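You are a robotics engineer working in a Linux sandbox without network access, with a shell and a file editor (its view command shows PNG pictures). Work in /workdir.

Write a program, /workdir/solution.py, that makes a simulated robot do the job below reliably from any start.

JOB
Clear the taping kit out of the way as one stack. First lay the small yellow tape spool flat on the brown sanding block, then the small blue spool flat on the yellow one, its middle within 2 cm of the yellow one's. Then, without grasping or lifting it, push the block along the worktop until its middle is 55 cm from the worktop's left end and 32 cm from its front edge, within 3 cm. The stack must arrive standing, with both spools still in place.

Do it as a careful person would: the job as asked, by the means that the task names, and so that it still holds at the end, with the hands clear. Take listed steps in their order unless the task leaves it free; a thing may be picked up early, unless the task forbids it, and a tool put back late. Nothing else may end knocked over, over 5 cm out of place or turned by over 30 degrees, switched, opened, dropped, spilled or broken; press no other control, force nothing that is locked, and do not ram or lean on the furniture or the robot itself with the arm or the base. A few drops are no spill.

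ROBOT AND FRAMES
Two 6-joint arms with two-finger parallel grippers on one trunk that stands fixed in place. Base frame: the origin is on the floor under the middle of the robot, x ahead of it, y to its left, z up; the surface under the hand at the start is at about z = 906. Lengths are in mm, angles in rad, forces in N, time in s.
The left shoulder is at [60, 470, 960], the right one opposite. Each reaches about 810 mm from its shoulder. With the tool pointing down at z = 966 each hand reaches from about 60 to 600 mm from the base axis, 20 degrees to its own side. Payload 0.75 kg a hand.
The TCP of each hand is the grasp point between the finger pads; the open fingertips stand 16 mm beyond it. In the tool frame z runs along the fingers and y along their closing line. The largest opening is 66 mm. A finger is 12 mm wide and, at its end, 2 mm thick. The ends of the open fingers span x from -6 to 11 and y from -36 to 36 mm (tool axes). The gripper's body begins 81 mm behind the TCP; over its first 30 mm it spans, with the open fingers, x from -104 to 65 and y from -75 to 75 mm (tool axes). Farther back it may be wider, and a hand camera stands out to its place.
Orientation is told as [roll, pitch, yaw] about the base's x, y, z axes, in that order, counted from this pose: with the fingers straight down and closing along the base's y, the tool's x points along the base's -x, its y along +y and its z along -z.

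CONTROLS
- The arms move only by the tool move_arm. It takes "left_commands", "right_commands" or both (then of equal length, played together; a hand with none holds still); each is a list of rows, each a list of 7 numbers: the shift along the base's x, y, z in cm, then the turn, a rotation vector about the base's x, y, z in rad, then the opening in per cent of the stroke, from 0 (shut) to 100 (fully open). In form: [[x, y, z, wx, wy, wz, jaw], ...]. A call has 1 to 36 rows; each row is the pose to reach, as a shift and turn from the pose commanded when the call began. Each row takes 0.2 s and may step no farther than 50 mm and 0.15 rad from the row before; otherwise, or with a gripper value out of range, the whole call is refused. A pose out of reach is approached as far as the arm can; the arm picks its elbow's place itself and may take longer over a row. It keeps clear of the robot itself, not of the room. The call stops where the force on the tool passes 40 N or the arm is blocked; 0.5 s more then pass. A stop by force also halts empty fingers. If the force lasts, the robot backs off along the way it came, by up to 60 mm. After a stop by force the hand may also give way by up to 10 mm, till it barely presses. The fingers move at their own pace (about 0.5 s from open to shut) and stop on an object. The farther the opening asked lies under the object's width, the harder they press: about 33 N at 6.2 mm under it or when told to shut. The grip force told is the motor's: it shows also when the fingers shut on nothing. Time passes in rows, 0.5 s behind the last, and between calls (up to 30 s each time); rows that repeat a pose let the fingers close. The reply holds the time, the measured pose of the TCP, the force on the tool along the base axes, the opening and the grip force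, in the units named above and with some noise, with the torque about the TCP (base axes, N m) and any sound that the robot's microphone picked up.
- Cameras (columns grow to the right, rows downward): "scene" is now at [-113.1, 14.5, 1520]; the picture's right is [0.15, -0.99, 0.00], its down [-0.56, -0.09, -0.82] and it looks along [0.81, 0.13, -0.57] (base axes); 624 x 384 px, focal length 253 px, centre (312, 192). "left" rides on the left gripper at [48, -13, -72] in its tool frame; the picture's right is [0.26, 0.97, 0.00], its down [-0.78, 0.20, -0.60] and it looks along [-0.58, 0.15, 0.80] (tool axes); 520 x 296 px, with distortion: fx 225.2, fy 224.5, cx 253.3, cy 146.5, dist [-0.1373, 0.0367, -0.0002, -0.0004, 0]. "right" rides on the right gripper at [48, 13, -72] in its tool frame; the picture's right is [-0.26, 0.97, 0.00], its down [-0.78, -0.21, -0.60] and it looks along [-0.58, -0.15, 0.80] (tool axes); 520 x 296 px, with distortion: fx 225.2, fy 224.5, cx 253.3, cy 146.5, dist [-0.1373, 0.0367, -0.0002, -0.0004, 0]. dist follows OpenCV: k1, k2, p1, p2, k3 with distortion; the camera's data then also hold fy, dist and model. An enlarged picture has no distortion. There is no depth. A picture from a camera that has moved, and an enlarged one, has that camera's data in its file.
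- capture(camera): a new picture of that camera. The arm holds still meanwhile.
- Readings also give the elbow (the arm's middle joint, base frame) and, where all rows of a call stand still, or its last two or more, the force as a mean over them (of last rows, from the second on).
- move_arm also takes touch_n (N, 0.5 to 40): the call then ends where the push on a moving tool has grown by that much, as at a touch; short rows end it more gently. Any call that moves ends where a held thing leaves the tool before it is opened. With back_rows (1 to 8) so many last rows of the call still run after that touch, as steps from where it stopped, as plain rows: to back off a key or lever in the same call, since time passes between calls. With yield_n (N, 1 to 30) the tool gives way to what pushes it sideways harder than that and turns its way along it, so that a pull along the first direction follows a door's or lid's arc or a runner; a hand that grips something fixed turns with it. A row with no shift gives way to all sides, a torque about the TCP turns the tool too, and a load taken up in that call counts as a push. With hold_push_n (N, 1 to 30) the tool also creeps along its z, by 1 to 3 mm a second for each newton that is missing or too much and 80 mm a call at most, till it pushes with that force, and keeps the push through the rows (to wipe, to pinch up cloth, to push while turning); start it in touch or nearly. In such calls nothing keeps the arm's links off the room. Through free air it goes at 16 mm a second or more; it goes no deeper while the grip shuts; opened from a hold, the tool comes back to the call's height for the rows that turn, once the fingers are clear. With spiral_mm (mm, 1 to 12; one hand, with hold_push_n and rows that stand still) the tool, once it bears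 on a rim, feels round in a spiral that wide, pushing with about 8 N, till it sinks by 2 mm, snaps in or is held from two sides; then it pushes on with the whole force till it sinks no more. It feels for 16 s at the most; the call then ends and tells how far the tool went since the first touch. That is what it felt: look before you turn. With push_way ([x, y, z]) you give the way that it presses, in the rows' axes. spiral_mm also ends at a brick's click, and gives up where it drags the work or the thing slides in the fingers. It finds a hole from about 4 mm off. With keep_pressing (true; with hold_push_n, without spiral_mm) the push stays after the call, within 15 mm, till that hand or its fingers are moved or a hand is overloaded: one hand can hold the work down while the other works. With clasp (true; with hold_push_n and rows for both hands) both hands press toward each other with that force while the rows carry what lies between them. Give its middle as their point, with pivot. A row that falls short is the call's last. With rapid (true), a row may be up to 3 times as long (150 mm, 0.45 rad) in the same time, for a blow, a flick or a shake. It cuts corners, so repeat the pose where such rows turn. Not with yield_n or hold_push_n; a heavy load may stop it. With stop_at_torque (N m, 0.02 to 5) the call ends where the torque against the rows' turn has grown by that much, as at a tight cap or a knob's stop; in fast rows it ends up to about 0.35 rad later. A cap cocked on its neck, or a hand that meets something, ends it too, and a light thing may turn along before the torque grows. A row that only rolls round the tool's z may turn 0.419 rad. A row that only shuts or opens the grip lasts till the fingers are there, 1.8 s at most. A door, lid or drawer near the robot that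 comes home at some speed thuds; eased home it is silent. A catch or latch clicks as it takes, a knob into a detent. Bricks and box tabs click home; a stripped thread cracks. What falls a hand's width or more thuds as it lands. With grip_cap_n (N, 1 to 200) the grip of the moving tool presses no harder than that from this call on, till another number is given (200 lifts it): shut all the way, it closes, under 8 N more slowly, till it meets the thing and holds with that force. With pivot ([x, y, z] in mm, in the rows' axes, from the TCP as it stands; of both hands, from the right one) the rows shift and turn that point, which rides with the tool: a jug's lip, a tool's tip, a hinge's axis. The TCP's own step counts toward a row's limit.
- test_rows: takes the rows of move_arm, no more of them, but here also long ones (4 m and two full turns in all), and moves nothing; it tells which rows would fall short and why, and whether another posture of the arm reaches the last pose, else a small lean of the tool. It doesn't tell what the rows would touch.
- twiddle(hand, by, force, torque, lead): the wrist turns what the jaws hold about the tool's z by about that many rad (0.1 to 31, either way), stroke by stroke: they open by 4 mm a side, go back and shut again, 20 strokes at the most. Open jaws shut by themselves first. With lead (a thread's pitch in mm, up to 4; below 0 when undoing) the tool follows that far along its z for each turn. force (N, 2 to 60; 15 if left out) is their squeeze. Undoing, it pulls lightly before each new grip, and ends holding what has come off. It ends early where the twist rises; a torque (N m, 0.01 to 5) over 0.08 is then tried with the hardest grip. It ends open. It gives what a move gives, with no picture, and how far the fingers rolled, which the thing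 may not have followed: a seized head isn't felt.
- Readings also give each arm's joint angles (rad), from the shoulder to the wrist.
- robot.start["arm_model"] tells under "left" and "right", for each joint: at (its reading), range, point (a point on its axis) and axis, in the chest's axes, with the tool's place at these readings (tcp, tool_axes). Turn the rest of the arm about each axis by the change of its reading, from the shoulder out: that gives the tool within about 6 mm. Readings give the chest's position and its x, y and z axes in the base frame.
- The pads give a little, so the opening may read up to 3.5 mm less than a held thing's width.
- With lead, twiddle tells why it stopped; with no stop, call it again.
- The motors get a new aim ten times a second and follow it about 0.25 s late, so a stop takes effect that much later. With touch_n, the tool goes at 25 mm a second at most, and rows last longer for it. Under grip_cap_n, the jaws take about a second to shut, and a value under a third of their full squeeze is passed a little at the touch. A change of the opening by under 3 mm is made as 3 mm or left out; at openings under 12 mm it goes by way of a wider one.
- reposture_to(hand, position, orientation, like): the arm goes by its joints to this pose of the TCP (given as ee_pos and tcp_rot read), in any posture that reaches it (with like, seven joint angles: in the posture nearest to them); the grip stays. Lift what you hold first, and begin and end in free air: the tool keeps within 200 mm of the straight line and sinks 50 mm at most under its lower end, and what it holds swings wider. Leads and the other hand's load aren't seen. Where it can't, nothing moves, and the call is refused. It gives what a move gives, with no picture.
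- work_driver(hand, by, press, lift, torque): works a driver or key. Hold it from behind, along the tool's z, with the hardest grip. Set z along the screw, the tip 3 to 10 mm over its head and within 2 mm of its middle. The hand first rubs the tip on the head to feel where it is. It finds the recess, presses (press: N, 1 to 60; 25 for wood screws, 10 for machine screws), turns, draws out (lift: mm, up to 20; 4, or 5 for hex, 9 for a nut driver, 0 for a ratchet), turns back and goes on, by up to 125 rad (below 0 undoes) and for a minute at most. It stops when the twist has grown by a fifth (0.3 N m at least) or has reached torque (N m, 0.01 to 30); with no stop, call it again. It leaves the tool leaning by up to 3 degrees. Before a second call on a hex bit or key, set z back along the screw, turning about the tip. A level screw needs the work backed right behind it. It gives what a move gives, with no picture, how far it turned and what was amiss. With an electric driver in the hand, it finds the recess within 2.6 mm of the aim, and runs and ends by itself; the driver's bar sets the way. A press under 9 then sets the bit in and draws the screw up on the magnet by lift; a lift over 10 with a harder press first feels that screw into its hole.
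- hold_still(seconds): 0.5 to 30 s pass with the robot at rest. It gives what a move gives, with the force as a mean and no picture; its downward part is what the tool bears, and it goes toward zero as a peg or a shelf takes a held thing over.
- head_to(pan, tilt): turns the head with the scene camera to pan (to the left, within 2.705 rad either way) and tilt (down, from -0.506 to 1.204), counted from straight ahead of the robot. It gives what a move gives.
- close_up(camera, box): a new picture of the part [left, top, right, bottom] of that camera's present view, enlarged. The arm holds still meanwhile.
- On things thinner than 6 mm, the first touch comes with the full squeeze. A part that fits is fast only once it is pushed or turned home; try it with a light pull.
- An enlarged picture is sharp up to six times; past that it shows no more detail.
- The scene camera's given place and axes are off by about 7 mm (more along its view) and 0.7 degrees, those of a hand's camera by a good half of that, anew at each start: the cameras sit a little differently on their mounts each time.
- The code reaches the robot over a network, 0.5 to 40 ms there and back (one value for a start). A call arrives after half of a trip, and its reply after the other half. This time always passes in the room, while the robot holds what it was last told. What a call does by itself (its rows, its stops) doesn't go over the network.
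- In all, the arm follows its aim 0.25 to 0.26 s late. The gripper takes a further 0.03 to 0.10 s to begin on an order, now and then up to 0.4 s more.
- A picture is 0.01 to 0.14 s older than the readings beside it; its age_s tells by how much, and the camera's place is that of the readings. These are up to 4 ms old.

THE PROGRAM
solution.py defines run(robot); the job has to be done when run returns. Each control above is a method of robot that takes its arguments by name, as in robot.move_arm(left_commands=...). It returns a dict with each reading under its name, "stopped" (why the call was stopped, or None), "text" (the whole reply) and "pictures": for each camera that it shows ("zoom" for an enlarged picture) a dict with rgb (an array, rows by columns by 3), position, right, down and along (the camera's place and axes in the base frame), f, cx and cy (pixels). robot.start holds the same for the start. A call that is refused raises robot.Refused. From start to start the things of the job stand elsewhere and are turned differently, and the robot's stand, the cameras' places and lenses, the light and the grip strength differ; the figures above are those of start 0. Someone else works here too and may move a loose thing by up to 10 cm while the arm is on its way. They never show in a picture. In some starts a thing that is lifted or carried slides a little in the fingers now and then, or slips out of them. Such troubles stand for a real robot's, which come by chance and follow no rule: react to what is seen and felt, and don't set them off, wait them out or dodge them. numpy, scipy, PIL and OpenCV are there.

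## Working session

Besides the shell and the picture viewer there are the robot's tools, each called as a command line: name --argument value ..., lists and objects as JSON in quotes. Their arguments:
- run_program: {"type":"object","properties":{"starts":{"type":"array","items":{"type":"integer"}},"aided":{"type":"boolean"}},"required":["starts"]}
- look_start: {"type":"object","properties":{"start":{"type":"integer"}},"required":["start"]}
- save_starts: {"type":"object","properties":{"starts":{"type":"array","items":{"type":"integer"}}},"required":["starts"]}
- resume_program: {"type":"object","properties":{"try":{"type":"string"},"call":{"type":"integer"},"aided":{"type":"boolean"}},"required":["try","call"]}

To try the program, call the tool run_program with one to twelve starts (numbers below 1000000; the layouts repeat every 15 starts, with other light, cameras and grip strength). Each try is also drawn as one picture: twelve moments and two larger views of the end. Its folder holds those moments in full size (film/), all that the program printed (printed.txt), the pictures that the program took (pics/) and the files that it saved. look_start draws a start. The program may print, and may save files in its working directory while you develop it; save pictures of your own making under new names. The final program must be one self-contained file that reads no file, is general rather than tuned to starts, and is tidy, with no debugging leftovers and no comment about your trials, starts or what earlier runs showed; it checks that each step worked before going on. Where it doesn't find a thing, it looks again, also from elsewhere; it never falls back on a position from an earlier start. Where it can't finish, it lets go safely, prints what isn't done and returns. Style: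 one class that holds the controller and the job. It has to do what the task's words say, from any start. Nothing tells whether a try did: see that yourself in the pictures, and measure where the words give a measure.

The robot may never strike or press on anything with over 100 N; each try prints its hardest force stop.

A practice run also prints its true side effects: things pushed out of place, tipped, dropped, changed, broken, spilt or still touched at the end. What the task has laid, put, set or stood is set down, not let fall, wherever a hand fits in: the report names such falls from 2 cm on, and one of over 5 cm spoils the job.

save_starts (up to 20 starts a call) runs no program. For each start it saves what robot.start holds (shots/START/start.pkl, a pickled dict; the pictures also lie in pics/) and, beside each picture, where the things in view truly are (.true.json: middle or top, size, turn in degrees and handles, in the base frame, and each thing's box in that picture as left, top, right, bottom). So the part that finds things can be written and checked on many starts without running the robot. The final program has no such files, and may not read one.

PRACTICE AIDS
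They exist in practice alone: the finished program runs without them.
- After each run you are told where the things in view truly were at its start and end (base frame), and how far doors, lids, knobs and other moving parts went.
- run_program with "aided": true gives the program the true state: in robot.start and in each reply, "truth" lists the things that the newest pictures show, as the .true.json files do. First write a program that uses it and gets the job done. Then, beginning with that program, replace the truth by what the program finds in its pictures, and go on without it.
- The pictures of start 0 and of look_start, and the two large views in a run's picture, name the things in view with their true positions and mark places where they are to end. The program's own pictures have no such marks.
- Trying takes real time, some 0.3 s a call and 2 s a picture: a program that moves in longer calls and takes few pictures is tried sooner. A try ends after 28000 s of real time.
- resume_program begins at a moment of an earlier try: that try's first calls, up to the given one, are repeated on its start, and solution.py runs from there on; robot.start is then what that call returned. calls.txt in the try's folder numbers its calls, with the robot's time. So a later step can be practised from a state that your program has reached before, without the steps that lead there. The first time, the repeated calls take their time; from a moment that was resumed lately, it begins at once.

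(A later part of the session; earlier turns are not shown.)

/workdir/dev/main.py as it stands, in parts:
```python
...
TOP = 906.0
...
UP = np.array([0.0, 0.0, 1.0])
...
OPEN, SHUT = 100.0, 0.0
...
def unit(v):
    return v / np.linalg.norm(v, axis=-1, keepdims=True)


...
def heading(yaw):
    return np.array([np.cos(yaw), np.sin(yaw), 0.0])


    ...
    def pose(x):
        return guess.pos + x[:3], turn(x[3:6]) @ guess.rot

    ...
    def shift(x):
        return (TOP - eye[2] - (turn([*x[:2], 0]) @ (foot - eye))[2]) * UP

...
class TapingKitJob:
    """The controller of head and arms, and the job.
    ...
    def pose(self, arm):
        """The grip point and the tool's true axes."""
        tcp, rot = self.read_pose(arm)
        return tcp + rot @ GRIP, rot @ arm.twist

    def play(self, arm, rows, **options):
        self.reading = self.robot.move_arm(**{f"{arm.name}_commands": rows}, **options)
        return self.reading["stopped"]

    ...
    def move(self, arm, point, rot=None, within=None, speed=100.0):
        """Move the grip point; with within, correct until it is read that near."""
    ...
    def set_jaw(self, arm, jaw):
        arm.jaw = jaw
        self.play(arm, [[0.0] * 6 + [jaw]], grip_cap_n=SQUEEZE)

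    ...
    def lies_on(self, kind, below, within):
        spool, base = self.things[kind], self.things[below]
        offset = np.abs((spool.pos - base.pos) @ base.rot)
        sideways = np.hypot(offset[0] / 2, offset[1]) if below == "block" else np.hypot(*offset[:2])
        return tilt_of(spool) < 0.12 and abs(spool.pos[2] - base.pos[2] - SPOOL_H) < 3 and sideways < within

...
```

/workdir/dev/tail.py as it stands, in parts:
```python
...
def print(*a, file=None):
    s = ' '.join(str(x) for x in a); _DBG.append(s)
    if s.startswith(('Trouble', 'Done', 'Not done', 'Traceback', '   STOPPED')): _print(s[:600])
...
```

```bash
cd /workdir; cat dev/tail.py; cat dev/sum.sh 2>/dev/null || cat sum.sh; cat dev/ends.py; ls runs | tail -20
```

```text
# ======== dev logging
import pickle as _pk, traceback as _tb, time as _time
_LOG = []
_DBG = []
_print = print
def print(*a, file=None):
    s = ' '.join(str(x) for x in a); _DBG.append(s)
    if s.startswith(('Trouble', 'Done', 'Not done', 'Traceback', '   STOPPED')): _print(s[:600])
_STATE = {'truth': None, 'n': 0}
_locate = locate
def locate(view, guess, span, doubt, covers=(), turns=((0, 0, 0),)):
    covers = list(covers)
    f = _locate(view, guess, span, doubt, covers, turns)
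    _LOG.append(('locate', _STATE['n'], view.pos, view.axes, vars(guess).copy(), span, doubt, [vars(c).copy() for c in covers], turns, f and vars(f).copy()))
    print(f"   locate {guess.kind} pic{_STATE['n']} span {span}:", None if f is None else f"{f.pos.round(1)} d {(f.pos-guess.pos).round(1)} tilt {np.degrees(f.rot[:2,2]).round(1)} yaw {np.degrees(bearing(f.rot[:,0])):.1f} q {f.quality:.2f}")
    return f
class _Spy:
    def __init__(s, r): s.r = r; s.start = r.start; s.Refused = r.Refused
    def __getattr__(s, name):
        def call(**kw):
            r = getattr(s.r, name)(**kw); _STATE['n'] += 1
            _LOG.append((name, _STATE['n'], kw, r))
            t = r.get('truth')
            if t:
                t = [(x['name'][:6], x['centre'], x.get('tilt'), x.get('yaw') if 'block' in x['name'] else '') for x in t if 'spool' in x['name'] or 'block' in x['name']]
                if t != _STATE['truth'] and len(t) == 3: print('      truth', _STATE['n'], t); _STATE['truth'] = t
            if r.get('stopped'): print('   STOPPED', _STATE['n'], r['stopped'])
            return r
        return call
def _wrap(name):
    f = getattr(TapingKitJob, name)
    def g(self, *a, **k):
        print(f"> {name} call {_STATE['n']} t {self.reading.get('time_s')}", *[getattr(x, 'name', None) or getattr(x, 'kind', None) or (f"yaw {np.degrees(bearing(-x[:,0])):.0f} pitch {np.arccos(-x[2,2]):.2f}" if getattr(x, 'shape', 0) == (3, 3) else '') for x in a])
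        r = f(self, *a, **k)
        if name == 'survey': print('   goal', self.goal.round(1), 'yaw', np.degrees(self.worktop_yaw).round(2))
        if name == 'look':
            print('   things', {k: t.pos.round(1).tolist() for k, t in self.things.items()}, 'to go', 'block' in self.things and (self.goal - self.things['block'].pos)[:2].round(1))
            _LOG.append(('look', _STATE['n'], {k: vars(t).copy() for k, t in self.things.items()}, self.goal))
        return r
    setattr(TapingKitJob, name, g)
for _n in ('survey', 'look', 'take', 'lay_on', 'lay_down', 'put_aside', 'shift_spool', 'push', 'let_go'): _wrap(_n)
_glide = TapingKitJob.glide
def _g(self, arm, point, rot, speed, *a, **k):
    p0 = self.pose(arm)[0]; q0 = np.array(self.reading[f"{arm.name}_joint angles"])[JOINTS]; d0 = arm.drag.copy()
    q0 = inverse(arm, *self.read_pose(arm), q0)
    try: return _glide(self, arm, point, rot, speed, *a, **k)
    finally:
        p, r = self.pose(arm)
        q1 = inverse(arm, *self.read_pose(arm), np.array(self.reading[f"{arm.name}_joint angles"])[JOINTS]); ax = rot @ arm.twist.T
        qt = inverse(arm, point - ax @ GRIP, ax, q1); pts = forward(arm, qt)[3]
        _LOG.append(('glide', _STATE['n'], arm.name, q0, qt, q1, d0, arm.drag.copy(), 0.6 * apart(pts[4], pts[1]) + 0.4 * apart(pts[2], pts[1]) + 15, speed, p - point))
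        print(f"     glide {_STATE['n']} {arm.name} to {point.round(1)} len {np.linalg.norm(point-p0):.0f} err {(p-point).round(1)} rot {np.degrees(np.linalg.norm(turn_vector(r@rot.T))):.1f} F {np.linalg.norm(self.reading[arm.name+'_wrist_force']):.0f} open {self.reading[arm.name+'_opening']}")
TapingKitJob.glide = _g
def run(robot):
    np.set_printoptions(suppress=True, linewidth=200)
    _LOG.append(('start', 0, None, robot.start)); t0 = _time.process_time()
    try: TapingKitJob(_Spy(robot)).run()
    except Exception: print(_tb.format_exc())
    finally:
        print('cpu', round(_time.process_time() - t0), 's'); open('debug.txt', 'w').write('\n'.join(_DBG) + '\n'); _pk.dump(_LOG, open('log.pkl', 'wb'))
#!/bin/bash
for d in /workdir/runs/$1_start*; do echo "== $(basename $d) $(grep -c '^> look' $d/debug.txt) looks, $(grep -c '^> shift' $d/debug.txt) shifts, $(grep -c 'glide' $d/debug.txt) glides; $(grep -m1 'to go' $d/debug.txt | sed 's/.*to go/to go/')"; grep -E "Trouble|STOP|Done|Not done|: None|Error|line " $d/debug.txt | cut -c1-190 | head -${2:-12}; done
"""Per try: disturbances seen in the truth, and the end state."""
import sys,glob,pickle,numpy as np
np.set_printoptions(precision=0,suppress=True,linewidth=200)
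for f in sorted(sum([glob.glob(f'/workdir/runs/{p}_start*/log.pkl') for p in sys.argv[1:]],[])):
    L=pickle.load(open(f,'rb')); prev=None; out=[]; rd=L[0][3]
    for e in L:
        if e[0] not in('move_arm','capture','close_up','head_to'): continue
        r=e[3]
        if 'left_ee_pos' in r: rd=r
        t=[x for x in r.get('truth') or [] if 'spool' in x['name'] or 'block' in x['name']]
        if len(t)!=3: continue
        c=np.array([x['centre'] for x in t])
        if prev is not None:
            for i in range(3):
                d=min(np.linalg.norm(c[i]-rd[s+'_ee_pos']) for s in('left','right'))
                if np.linalg.norm(c[i]-prev[i])>8 and d>65: out.append(f'call {e[1]} {"YKB"[i]} {prev[i]}->{c[i]} hand {d:.0f}')
                if (t[i].get('tilt') or 0)>3: out.append(f'{e[1]}:{"YKB"[i]} tilt {t[i]["tilt"]}')
        prev=c
    print(f.split('/')[3],out[:8])
010_start12
010_start13
010_start14
010_start15
010_start16
010_start17
010_start18
010_start19
011_start20
011_start21
011_start22
011_start23
011_start24
011_start25
011_start26
011_start27
011_start28
011_start29
011_start30
011_start31
```

```bash
cd /workdir; cat > dev/faults.py <<'EOF'

# ======== dev fault injection (practice only)
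_MODE = "@MODE@"
_F = {'left': 1, 'rng': None}
def _rng(self):
    if _F['rng'] is None:
        _F['rng'] = np.random.default_rng(int(self.robot.start['pictures']['scene']['rgb'].astype(int).sum()) + @SEED@)
    return _F['rng']
if _MODE == 'stale':          # the believed place of one thing is wrong, as if it had been moved since the look
    _look = TapingKitJob.look
    def _l(self):
        _look(self); rng = _rng(self)
        if 'plan' not in _F: _F['plan'] = [(0, 'yellow'), (0, 'block'), (1, 'blue'), (1, 'block'), (2, 'block')][rng.integers(5)]
        if len(self.things) < 3 or not _F['left']: return
        stage = 0 if not self.lies_on('yellow', 'block', 16) else 1 if not self.lies_on('blue', 'yellow', 12) else 2
        if stage == _F['plan'][0]:
            _F['left'] = 0
            d = rng.uniform(30, 100) * heading(rng.uniform(0, 6.28))
            kinds = [_F['plan'][1]] + (['yellow', 'blue'][:stage] if _F['plan'][1] == 'block' else [])
            for k in kinds: self.things[k].pos = self.things[k].pos + d
            print('Trouble INJECTED stale', stage, kinds, d.round(0))
    TapingKitJob.look = _l
if _MODE == 'goal':           # the goal is elsewhere, as if the block had been moved
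    _survey = TapingKitJob.survey
    def _s(self):
        _survey(self); rng = _rng(self)
        d = rng.uniform(60, 100) * heading(rng.uniform(0, 6.28)); d[0] = -abs(d[0]) * 0.6 if d[0] > 0 else d[0]
        self.goal = self.goal + d
        print('Trouble INJECTED goal', d.round(0))
    TapingKitJob.survey = _s
if _MODE in ('dropY', 'dropB'):   # the fingers lose the spool at some distance from where it goes
    _carry = TapingKitJob.carry
    def _c(self, arm, over, rot):
        rng = _rng(self)
        if _F['left'] and arm.held.kind == ('yellow' if _MODE == 'dropY' else 'blue') and over[2] - arm.shift[2] > TOP + 20:
            _F['left'] = 0
            p = self.pose(arm)[0]; way = unit((p - over) * (1, 1, 0)); dist = rng.uniform(@LO@, @HI@)
            _carry(self, arm, over + dist * way, rot)
            print('Trouble INJECTED drop', arm.held.kind, round(dist))
            self.play(arm, [[0.0] * 6 + [100.0]])
            p, r = self.pose(arm); arm.jaw = OPEN
            self.move(arm, p + 22 * UP, r, speed=60)
            self.set_jaw(arm, SHUT)
        _carry(self, arm, over, rot)
    TapingKitJob.carry = _c
EOF
cat > dev/build.sh <<'EOF'
#!/bin/bash
# build.sh [MODE SEED LO HI]
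cd /workdir
cat dev/main.py dev/tail.py > solution.py
if [ -n "$1" ]; then sed "s/@MODE@/$1/; s/@SEED@/${2:-0}/; s/@LO@/${3:-20}/; s/@HI@/${4:-70}/" dev/faults.py >> solution.py; fi
python -c "import ast;ast.parse(open('solution.py').read())"
EOF
chmod +x dev/build.sh; dev/build.sh stale 0; ls sum.sh dev/sum.sh
```

```text
dev/sum.shls: cannot access 'sum.sh': No such file or directory
```

run_program --starts '[32,33,34,35,36,37,38,39,40,41]' --aided true

```text
start 32: the program ran to its end; ended at 149 s after 111 calls; force stops 0; side effects: none; picture: runs/012_start32/film.png
truly, at the start (base frame, mm): thread seal tape spool middle [383.0, 19.0, 913.0], turned -144.0 degrees; sanding block middle [450.0, 150.0, 921.0], turned -90.0 degrees; thread seal tape spool middle [406.0, 365.0, 913.0], turned -14.0 degrees; microfibre cloth middle [488.0, -261.0, 922.0], its own corners [[532.0, -189.0, 909.0], [570.0, -284.0, 913.0], [506.0, -381.0, 922.0], [478.0, -215.0, 931.0]], 43% lying open; far left unit top drawer middle [516.0, 391.0, 759.0], slid to 0.0 (shut 0.0, open 420.0)
truly, at the end (base frame, mm): thread seal tape spool middle [590.0, 158.0, 943.0], turned -142.0 degrees; sanding block middle [593.0, 156.0, 921.0], turned -103.0 degrees; thread seal tape spool middle [591.0, 159.0, 958.0], turned -49.0 degrees; microfibre cloth middle [488.0, -261.0, 922.0], its own corners [[532.0, -189.0, 909.0], [570.0, -284.0, 913.0], [506.0, -381.0, 922.0], [478.0, -215.0, 931.0]], 43% lying open
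truly, parts that move: far left unit top drawer slides from 0 (shut) to 420 (open) mm: 0 at the start, 0 to 0 on the way, 0 at the end; inner left unit top drawer slides from 0 (shut) to 420 (open) mm: 0 at the start, 0 to 0 on the way, 0 at the end; far left unit second drawer slides from 0 (shut) to 420 (open) mm: 0 at the start, 0 to 0 on the way, 0 at the end
Trouble INJECTED stale 2 ['block', 'yellow', 'blue'] [-55. -30.   0.]
Trouble: the hand does not see the block thing where it was.
Trouble: the hand does not see the block thing where it was.
Trouble: the hand does not see the block thing where it was.
Done: the stack stands 549 mm from the left end and 314 mm from the front.

start 33: the program ran to its end; ended at 176 s after 132 calls; force stops 0; side effects: none; picture: runs/012_start33/film.png
truly, at the start (base frame, mm): thread seal tape spool middle [334.0, 7.0, 913.0], turned -92.0 degrees; sanding block middle [450.0, 100.0, 921.0], turned -90.0 degrees; thread seal tape spool middle [477.0, 246.0, 913.0], turned 138.0 degrees; microfibre cloth middle [488.0, -311.0, 922.0], its own corners [[532.0, -239.0, 909.0], [570.0, -334.0, 913.0], [506.0, -431.0, 922.0], [478.0, -265.0, 931.0]], 43% lying open; far left unit top drawer middle [516.0, 341.0, 759.0], slid to 0.0 (shut 0.0, open 420.0)
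truly, at the end (base frame, mm): thread seal tape spool middle [593.0, 91.0, 943.0], turned -87.0 degrees; sanding block middle [593.0, 104.0, 921.0], turned -90.0 degrees; thread seal tape spool middle [594.0, 86.0, 958.0], turned 113.0 degrees; microfibre cloth middle [488.0, -311.0, 922.0], its own corners [[532.0, -239.0, 909.0], [570.0, -334.0, 913.0], [506.0, -431.0, 922.0], [478.0, -265.0, 931.0]], 43% lying open
truly, parts that move: far left unit top drawer slides from 0 (shut) to 420 (open) mm: 0 at the start, 0 to 0 on the way, 0 at the end; inner left unit top drawer slides from 0 (shut) to 420 (open) mm: 0 at the start, 0 to 0 on the way, 0 at the end; far left unit second drawer slides from 0 (shut) to 420 (open) mm: 0 at the start, 0 to 0 on the way, 0 at the end
Trouble INJECTED stale 0 ['block'] [88. 26.  0.]
Trouble: the hand does not see the block thing where it was.
Done: the stack stands 554 mm from the left end and 315 mm from the front.

start 34: the program ran to its end; ended at 136 s after 101 calls; force stops 0; side effects: none; picture: runs/012_start34/film.png
truly, at the start (base frame, mm): thread seal tape spool middle [466.0, 16.0, 913.0], turned -140.0 degrees; sanding block middle [500.0, 150.0, 921.0], turned -90.0 degrees; thread seal tape spool middle [477.0, 332.0, 913.0], turned -114.0 degrees; microfibre cloth middle [538.0, -261.0, 922.0], its own corners [[582.0, -189.0, 909.0], [620.0, -284.0, 913.0], [556.0, -381.0, 922.0], [528.0, -215.0, 931.0]], 43% lying open; far left unit top drawer middle [566.0, 391.0, 759.0], slid to 0.0 (shut 0.0, open 420.0)
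truly, at the end (base frame, mm): thread seal tape spool middle [645.0, 155.0, 943.0], turned -130.0 degrees; sanding block middle [649.0, 154.0, 921.0], turned -91.0 degrees; thread seal tape spool middle [639.0, 152.0, 958.0], turned -90.0 degrees; microfibre cloth middle [538.0, -261.0, 922.0], its own corners [[582.0, -189.0, 909.0], [620.0, -284.0, 913.0], [556.0, -381.0, 922.0], [528.0, -215.0, 931.0]], 43% lying open
truly, parts that move: far left unit top drawer slides from 0 (shut) to 420 (open) mm: 0 at the start, 0 to 0 on the way, 0 at the end; inner left unit top drawer slides from 0 (shut) to 420 (open) mm: 0 at the start, 0 to 0 on the way, 0 at the end; far left unit second drawer slides from 0 (shut) to 420 (open) mm: 0 at the start, 0 to 0 on the way, 0 at the end
Trouble INJECTED stale 0 ['yellow'] [ 25. -61.   0.]
Trouble: the hand does not see the yellow thing where it was.
Done: the stack stands 553 mm from the left end and 321 mm from the front.

start 35: the program ran to its end; ended at 159 s after 173 calls; force stops 0; side effects: none; picture: runs/012_start35/film.png
truly, at the start (base frame, mm): thread seal tape spool middle [351.0, -162.0, 913.0], turned -1.0 degrees; sanding block middle [400.0, 100.0, 921.0], turned -90.0 degrees; thread seal tape spool middle [362.0, 288.0, 913.0], turned 120.0 degrees; microfibre cloth middle [438.0, -311.0, 922.0], its own corners [[482.0, -239.0, 909.0], [520.0, -334.0, 913.0], [456.0, -431.0, 922.0], [428.0, -265.0, 931.0]], 43% lying open
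truly, at the end (base frame, mm): thread seal tape spool middle [600.0, 115.0, 943.0], turned 28.0 degrees; sanding block middle [603.0, 113.0, 921.0], turned -82.0 degrees; thread seal tape spool middle [600.0, 115.0, 958.0], turned 110.0 degrees; microfibre cloth middle [438.0, -311.0, 922.0], its own corners [[482.0, -239.0, 909.0], [520.0, -334.0, 913.0], [456.0, -431.0, 922.0], [428.0, -265.0, 931.0]], 43% lying open
truly, parts that move: inner left unit top drawer slides from 0 (shut) to 420 (open) mm: 0 at the start, 0 to 0 on the way, 0 at the end; inner left unit second drawer slides from 0 (shut) to 420 (open) mm: 0 at the start, 0 to 0 on the way, 0 at the end; far left unit top drawer slides from 0 (shut) to 420 (open) mm: 0 at the start, 0 to 0 on the way, 0 at the end; far left unit second drawer slides from 0 (shut) to 420 (open) mm: 0 at the start, 0 to 0 on the way, 0 at the end
Trouble INJECTED stale 2 ['block', 'yellow', 'blue'] [-49. -14.   0.]
Trouble: no hand reaches a side of the block to push it from.
Trouble: no hand reaches a side of the block to push it from.
Trouble: no hand reaches a side of the block to push it from.
Trouble: no hand reaches a side of the block to push it from.
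Trouble: no hand reaches a side of the block to push it from.
Trouble: no hand reaches a side of the block to push it from.
Trouble: no hand reaches a side of the block to push it from.
Trouble: no hand reaches a side of the block to push it from.
Trouble: no hand reaches a side of the block to push it from.
Trouble: no hand reaches a side of the block to push it from.
Trouble: no hand reaches a side of the block to push it from.
Trouble: no hand reaches a side of the block to push it from.
Trouble: no hand reaches a side of the block to push it from.
Trouble: no hand reaches a side of the block to push it from.
Trouble: no hand reaches a side of the block to push it from.
Trouble: no hand reaches a side of the block to push it from.
Trouble: no hand reaches a side of the block to push it from.
Not done: the block was last seen 56 mm from its place.

start 36: the program ran to its end; ended at 161 s after 128 calls; force stops 0; side effects: none; picture: runs/012_start36/film.png
truly, at the start (base frame, mm): thread seal tape spool middle [495.0, 53.0, 913.0], turned -103.0 degrees; sanding block middle [450.0, 200.0, 921.0], turned -90.0 degrees; thread seal tape spool middle [367.0, 346.0, 913.0], turned -140.0 degrees; microfibre cloth middle [488.0, -211.0, 922.0], its own corners [[532.0, -139.0, 909.0], [570.0, -234.0, 913.0], [506.0, -331.0, 922.0], [478.0, -165.0, 931.0]], 43% lying open; tool box left catch middle [592.0, -738.0, 1028.0], turned to 0.0 degrees (shut 0.0, open 100.0); far left unit top drawer middle [516.0, 441.0, 759.0], slid to 0.0 (shut 0.0, open 420.0)
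truly, at the end (base frame, mm): thread seal tape spool middle [598.0, 209.0, 943.0], turned -86.0 degrees; sanding block middle [602.0, 208.0, 921.0], turned -84.0 degrees; thread seal tape spool middle [597.0, 207.0, 958.0], turned -158.0 degrees; microfibre cloth middle [488.0, -211.0, 922.0], its own corners [[532.0, -139.0, 909.0], [570.0, -234.0, 913.0], [506.0, -331.0, 922.0], [478.0, -165.0, 931.0]], 43% lying open
truly, parts that move: tool box left catch turns from 0 (shut) to 100 (open) degrees: 0 at the start, 0 to 0 on the way, 0 at the end; far left unit top drawer slides from 0 (shut) to 420 (open) mm: 0 at the start, 0 to 0 on the way, 0 at the end; inner left unit top drawer slides from 0 (shut) to 420 (open) mm: 0 at the start, 0 to 0 on the way, 0 at the end; far left unit second drawer slides from 0 (shut) to 420 (open) mm: 0 at the start, 0 to 0 on the way, 0 at the end
Trouble INJECTED stale 1 ['block', 'yellow'] [  2. -89.   0.]
Trouble: the hand does not see the block thing where it was.
Done: the stack stands 549 mm from the left end and 324 mm from the front.

start 37: the program ran to its end; ended at 172 s after 130 calls; force stops 0; side effects: none; picture: runs/012_start37/film.png
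truly, at the start (base frame, mm): thread seal tape spool middle [299.0, -142.0, 913.0], turned 27.0 degrees; sanding block middle [400.0, -100.0, 921.0], turned -90.0 degrees; thread seal tape spool middle [297.0, 102.0, 913.0], turned 126.0 degrees; microfibre cloth middle [438.0, -511.0, 922.0], its own corners [[482.0, -439.0, 909.0], [520.0, -534.0, 913.0], [456.0, -631.0, 922.0], [428.0, -465.0, 931.0]], 43% lying open; far left unit top drawer middle [466.0, 141.0, 759.0], slid to 0.0 (shut 0.0, open 420.0)
truly, at the end (base frame, mm): thread seal tape spool middle [543.0, -101.0, 943.0], turned 19.0 degrees; sanding block middle [546.0, -104.0, 921.0], turned -88.0 degrees; thread seal tape spool middle [544.0, -100.0, 958.0], turned 104.0 degrees; microfibre cloth middle [438.0, -511.0, 922.0], its own corners [[482.0, -439.0, 909.0], [520.0, -534.0, 913.0], [456.0, -631.0, 922.0], [428.0, -465.0, 931.0]], 43% lying open; inner left unit top drawer middle [457.0, -535.0, 759.0], slid to 0.0 (shut 0.0, open 420.0)
truly, parts that move: far left unit top drawer slides from 0 (shut) to 420 (open) mm: 0 at the start, 0 to 0 on the way, 0 at the end; inner left unit top drawer slides from 0 (shut) to 420 (open) mm: 0 at the start, 0 to 0 on the way, 0 at the end; far left unit second drawer slides from 0 (shut) to 420 (open) mm: 0 at the start, 0 to 0 on the way, 0 at the end
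Trouble INJECTED stale 0 ['yellow'] [-18. -50.   0.]
Trouble: the hand does not see the block thing where it was.
Done: the stack stands 560 mm from the left end and 319 mm from the front.

start 38: the program ran to its end; ended at 173 s after 124 calls; force stops 0; side effects: none; picture: runs/012_start38/film.png
truly, at the start (base frame, mm): thread seal tape spool middle [470.0, -180.0, 913.0], turned -63.0 degrees; sanding block middle [450.0, 100.0, 921.0], turned -90.0 degrees; thread seal tape spool middle [377.0, 379.0, 913.0], turned -70.0 degrees; tool box left catch middle [592.0, -838.0, 1028.0], turned to 0.0 degrees (shut 0.0, open 100.0); microfibre cloth middle [488.0, -311.0, 922.0], its own corners [[532.0, -239.0, 909.0], [570.0, -334.0, 913.0], [506.0, -431.0, 922.0], [478.0, -265.0, 931.0]], 43% lying open; tool box lid middle [708.0, -950.0, 1073.0], turned to -0.0 degrees (shut 0.0, open 105.0)
truly, at the end (base frame, mm): thread seal tape spool middle [594.0, 111.0, 943.0], turned -31.0 degrees; sanding block middle [598.0, 110.0, 921.0], turned -85.0 degrees; thread seal tape spool middle [593.0, 111.0, 958.0], turned -95.0 degrees; microfibre cloth middle [488.0, -311.0, 922.0], its own corners [[532.0, -239.0, 909.0], [570.0, -334.0, 913.0], [506.0, -431.0, 922.0], [478.0, -265.0, 931.0]], 43% lying open
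truly, parts that move: tool box left catch turns from 0 (shut) to 100 (open) degrees: 0 at the start, 0 to 0 on the way, 0 at the end; tool box lid turns from 0 (shut) to 105 (open) degrees: -0 at the start, -0 to -0 on the way, -0 at the end; inner left unit top drawer slides from 0 (shut) to 420 (open) mm: 0 at the start, 0 to 0 on the way, 0 at the end; inner left unit second drawer slides from 0 (shut) to 420 (open) mm: 0 at the start, 0 to 0 on the way, 0 at the end; far left unit top drawer slides from 0 (shut) to 420 (open) mm: 0 at the start, 0 to 0 on the way, 0 at the end; far left unit second drawer slides from 0 (shut) to 420 (open) mm: 0 at the start, 0 to 0 on the way, 0 at the end
Trouble INJECTED stale 0 ['yellow'] [-80.  12.   0.]
Done: the stack stands 547 mm from the left end and 320 mm from the front.

start 39: the program ran to its end; ended at 139 s after 165 calls; force stops 0; side effects: none; picture: runs/012_start39/film.png
truly, at the start (base frame, mm): thread seal tape spool middle [289.0, -435.0, 913.0], turned 37.0 degrees; sanding block middle [400.0, -200.0, 921.0], turned -90.0 degrees; thread seal tape spool middle [434.0, -29.0, 913.0], turned 78.0 degrees; microfibre cloth middle [438.0, -611.0, 922.0], its own corners [[482.0, -539.0, 909.0], [520.0, -634.0, 913.0], [456.0, -731.0, 922.0], [428.0, -565.0, 931.0]], 43% lying open; inner left unit top drawer middle [457.0, -635.0, 759.0], slid to 0.0 (shut 0.0, open 420.0)
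truly, at the end (base frame, mm): thread seal tape spool middle [553.0, -162.0, 943.0], turned 93.0 degrees; sanding block middle [552.0, -161.0, 921.0], turned -61.0 degrees; thread seal tape spool middle [544.0, -155.0, 958.0], turned 116.0 degrees; microfibre cloth middle [438.0, -611.0, 922.0], its own corners [[482.0, -539.0, 909.0], [520.0, -634.0, 913.0], [456.0, -731.0, 922.0], [428.0, -565.0, 931.0]], 43% lying open
truly, parts that move: inner left unit top drawer slides from 0 (shut) to 420 (open) mm: 0 at the start, 0 to 0 on the way, 0 at the end; far left unit top drawer slides from 0 (shut) to 420 (open) mm: 0 at the start, 0 to 0 on the way, 0 at the end; far left unit second drawer slides from 0 (shut) to 420 (open) mm: 0 at the start, 0 to 0 on the way, 0 at the end
Trouble INJECTED stale 2 ['block', 'yellow', 'blue'] [  7. -49.   0.]
Trouble: no hand reaches a side of the block to push it from.
Trouble: no hand reaches a side of the block to push it from.
Trouble: no hand reaches a side of the block to push it from.
Trouble: no hand reaches a side of the block to push it from.
Trouble: no hand reaches a side of the block to push it from.
Trouble: no hand reaches a side of the block to push it from.
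Trouble: no hand reaches a side of the block to push it from.
Trouble: no hand reaches a side of the block to push it from.
Trouble: no hand reaches a side of the block to push it from.
Trouble: no hand reaches a side of the block to push it from.
Trouble: no hand reaches a side of the block to push it from.
Trouble: no hand reaches a side of the block to push it from.
Trouble: no hand reaches a side of the block to push it from.
Trouble: no hand reaches a side of the block to push it from.
Trouble: no hand reaches a side of the block to push it from.
Trouble: no hand reaches a side of the block to push it from.
Trouble: no hand reaches a side of the block to push it from.
Not done: the block was last seen 32 mm from its place.

start 40: the program ran to its end; ended at 383 s after 295 calls; force stops 0; side effects: none; picture: runs/012_start40/film.png
truly, at the start (base frame, mm): thread seal tape spool middle [461.0, -113.0, 913.0], turned -152.0 degrees; sanding block middle [400.0, 100.0, 921.0], turned -90.0 degrees; thread seal tape spool middle [281.0, 158.0, 913.0], turned -149.0 degrees; far left unit top drawer middle [466.0, 341.0, 759.0], slid to 0.0 (shut 0.0, open 420.0); microfibre cloth middle [438.0, -311.0, 922.0], its own corners [[482.0, -239.0, 909.0], [520.0, -334.0, 913.0], [456.0, -431.0, 922.0], [428.0, -265.0, 931.0]], 43% lying open; tool box lid middle [658.0, -950.0, 1073.0], turned to -0.0 degrees (shut 0.0, open 105.0); tool box middle [660.0, -950.0, 967.0], turned -90.0 degrees
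truly, at the end (base frame, mm): thread seal tape spool middle [461.0, -113.0, 913.0], turned -152.0 degrees; sanding block middle [400.0, 100.0, 921.0], turned -90.0 degrees; thread seal tape spool middle [281.0, 158.0, 913.0], turned -149.0 degrees; microfibre cloth middle [438.0, -311.0, 922.0], its own corners [[482.0, -239.0, 909.0], [520.0, -334.0, 913.0], [456.0, -431.0, 922.0], [428.0, -265.0, 931.0]], 43% lying open
truly, parts that move: far left unit top drawer slides from 0 (shut) to 420 (open) mm: 0 at the start, 0 to 0 on the way, 0 at the end; tool box lid turns from 0 (shut) to 105 (open) degrees: -0 at the start, -0 to -0 on the way, -0 at the end; inner left unit top drawer slides from 0 (shut) to 420 (open) mm: 0 at the start, 0 to 0 on the way, 0 at the end; inner left unit second drawer slides from 0 (shut) to 420 (open) mm: 0 at the start, 0 to 0 on the way, 0 at the end
Trouble: the hand does not see the yellow thing where it was.
Trouble: the hand does not see the yellow thing where it was.
Trouble: the hand does not see the yellow thing where it was.
Trouble: the hand does not see the yellow thing where it was.
Trouble: the hand does not see the yellow thing where it was.
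Trouble: the hand does not see the yellow thing where it was.
Trouble: the hand does not see the yellow thing where it was.
Trouble: the hand does not see the yellow thing where it was.
Trouble: the hand does not see the yellow thing where it was.
Trouble: the hand does not see the yellow thing where it was.
Trouble: the hand does not see the yellow thing where it was.
Trouble: the hand does not see the yellow thing where it was.
Trouble: the hand does not see the yellow thing where it was.
Trouble: the hand does not see the yellow thing where it was.
Trouble: the hand does not see the yellow thing where it was.
Trouble: the hand does not see the yellow thing where it was.
Trouble: the hand does not see the yellow thing where it was.
Trouble: the hand does not see the yellow thing where it was.
Trouble: the hand does not see the yellow thing where it was.
Trouble: the hand does not see the yellow thing where it was.
Not done: the spools are not stacked on the block, and it is not pushed.

start 41: the program ran to its end; ended at 138 s after 140 calls; force stops 19, the hardest at 40 N; side effects: none; picture: runs/012_start41/film.png
truly, at the start (base frame, mm): thread seal tape spool middle [408.0, -74.0, 913.0], turned 16.0 degrees; sanding block middle [500.0, 150.0, 921.0], turned -90.0 degrees; thread seal tape spool middle [401.0, 173.0, 913.0], turned 157.0 degrees; microfibre cloth middle [538.0, -261.0, 922.0], its own corners [[582.0, -189.0, 909.0], [620.0, -284.0, 913.0], [556.0, -381.0, 922.0], [528.0, -215.0, 931.0]], 43% lying open; far left unit top drawer middle [566.0, 391.0, 759.0], slid to 0.0 (shut 0.0, open 420.0)
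truly, at the end (base frame, mm): thread seal tape spool middle [684.0, 315.0, 913.0], turned 62.0 degrees; sanding block middle [500.0, 150.0, 921.0], turned -90.0 degrees; thread seal tape spool middle [401.0, 173.0, 913.0], turned 157.0 degrees; far left unit top drawer middle [566.0, 391.0, 759.0], slid to 0.0 (shut 0.0, open 420.0); far left unit second drawer middle [565.0, 391.0, 565.0], slid to 0.0 (shut 0.0, open 420.0); microfibre cloth middle [538.0, -261.0, 922.0], its own corners [[582.0, -189.0, 909.0], [620.0, -284.0, 913.0], [556.0, -381.0, 922.0], [528.0, -215.0, 931.0]], 43% lying open
truly, parts that move: far left unit top drawer slides from 0 (shut) to 420 (open) mm: 0 at the start, 0 to 0 on the way, 0 at the end; inner left unit top drawer slides from 0 (shut) to 420 (open) mm: 0 at the start, 0 to 0 on the way, 0 at the end; far left unit second drawer slides from 0 (shut) to 420 (open) mm: 0 at the start, 0 to 0 on the way, 0 at the end
w 3 (left hand): the force on the tool passed its limit at 40 N (the readings are from after the stop); the commanded pose is now the measured one
Trouble: the left arm stopped: stopped in row 3 (left hand): the force on the tool passed its limit at 40 N (the readings are from after the stop); the commanded pose is now the measured one.
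   STOPPED 105 stopped in row 4 (left hand): the force on the tool passed its limit at 40 N (the readings are from after the stop); the commanded pose is now the measured one
Trouble: the left arm stopped: stopped in row 4 (left hand): the force on the tool passed its limit at 40 N (the readings are from after the stop); the commanded pose is now the measured one.
   STOPPED 115 stopped in row 5 (left hand): the force on the tool passed its limit at 40 N (the readings are from after the stop); the commanded pose is now the measured one
Trouble: the left arm stopped: stopped in row 5 (left hand): the force on the tool passed its limit at 40 N (the readings are from after the stop); the commanded pose is now the measured one.
   STOPPED 122 stopped in row 5 (left hand): the force on the tool passed its limit at 40 N (the readings are from after the stop); the commanded pose is now the measured one
Trouble: the left arm stopped: stopped in row 5 (left hand): the force on the tool passed its limit at 40 N (the readings are from after the stop); the commanded pose is now the measured one.
   STOPPED 129 stopped in row 5 (left hand): the force on the tool passed its limit at 40 N (the readings are from after the stop); the commanded pose is now the measured one
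Trouble: the left arm stopped: stopped in row 5 (left hand): the force on the tool passed its limit at 40 N (the readings are from after the stop); the commanded pose is now the measured one.
   STOPPED 136 stopped in row 5 (left hand): the force on the tool passed its limit at 40 N (the readings are from after the stop); the commanded pose is now the measured one
Trouble: the left arm stopped: stopped in row 5 (left hand): the force on the tool passed its limit at 40 N (the readings are from after the stop); the commanded pose is now the measured one.
   STOPPED 140 stopped in row 3 (left hand): the held thing left the tool; the commanded pose is now the measured one
Trouble: the left arm stopped: stopped in row 3 (left hand): the held thing left the tool; the commanded pose is now the measured one.
Not done: the spools are not stacked on the block, and it is not pushed.
```

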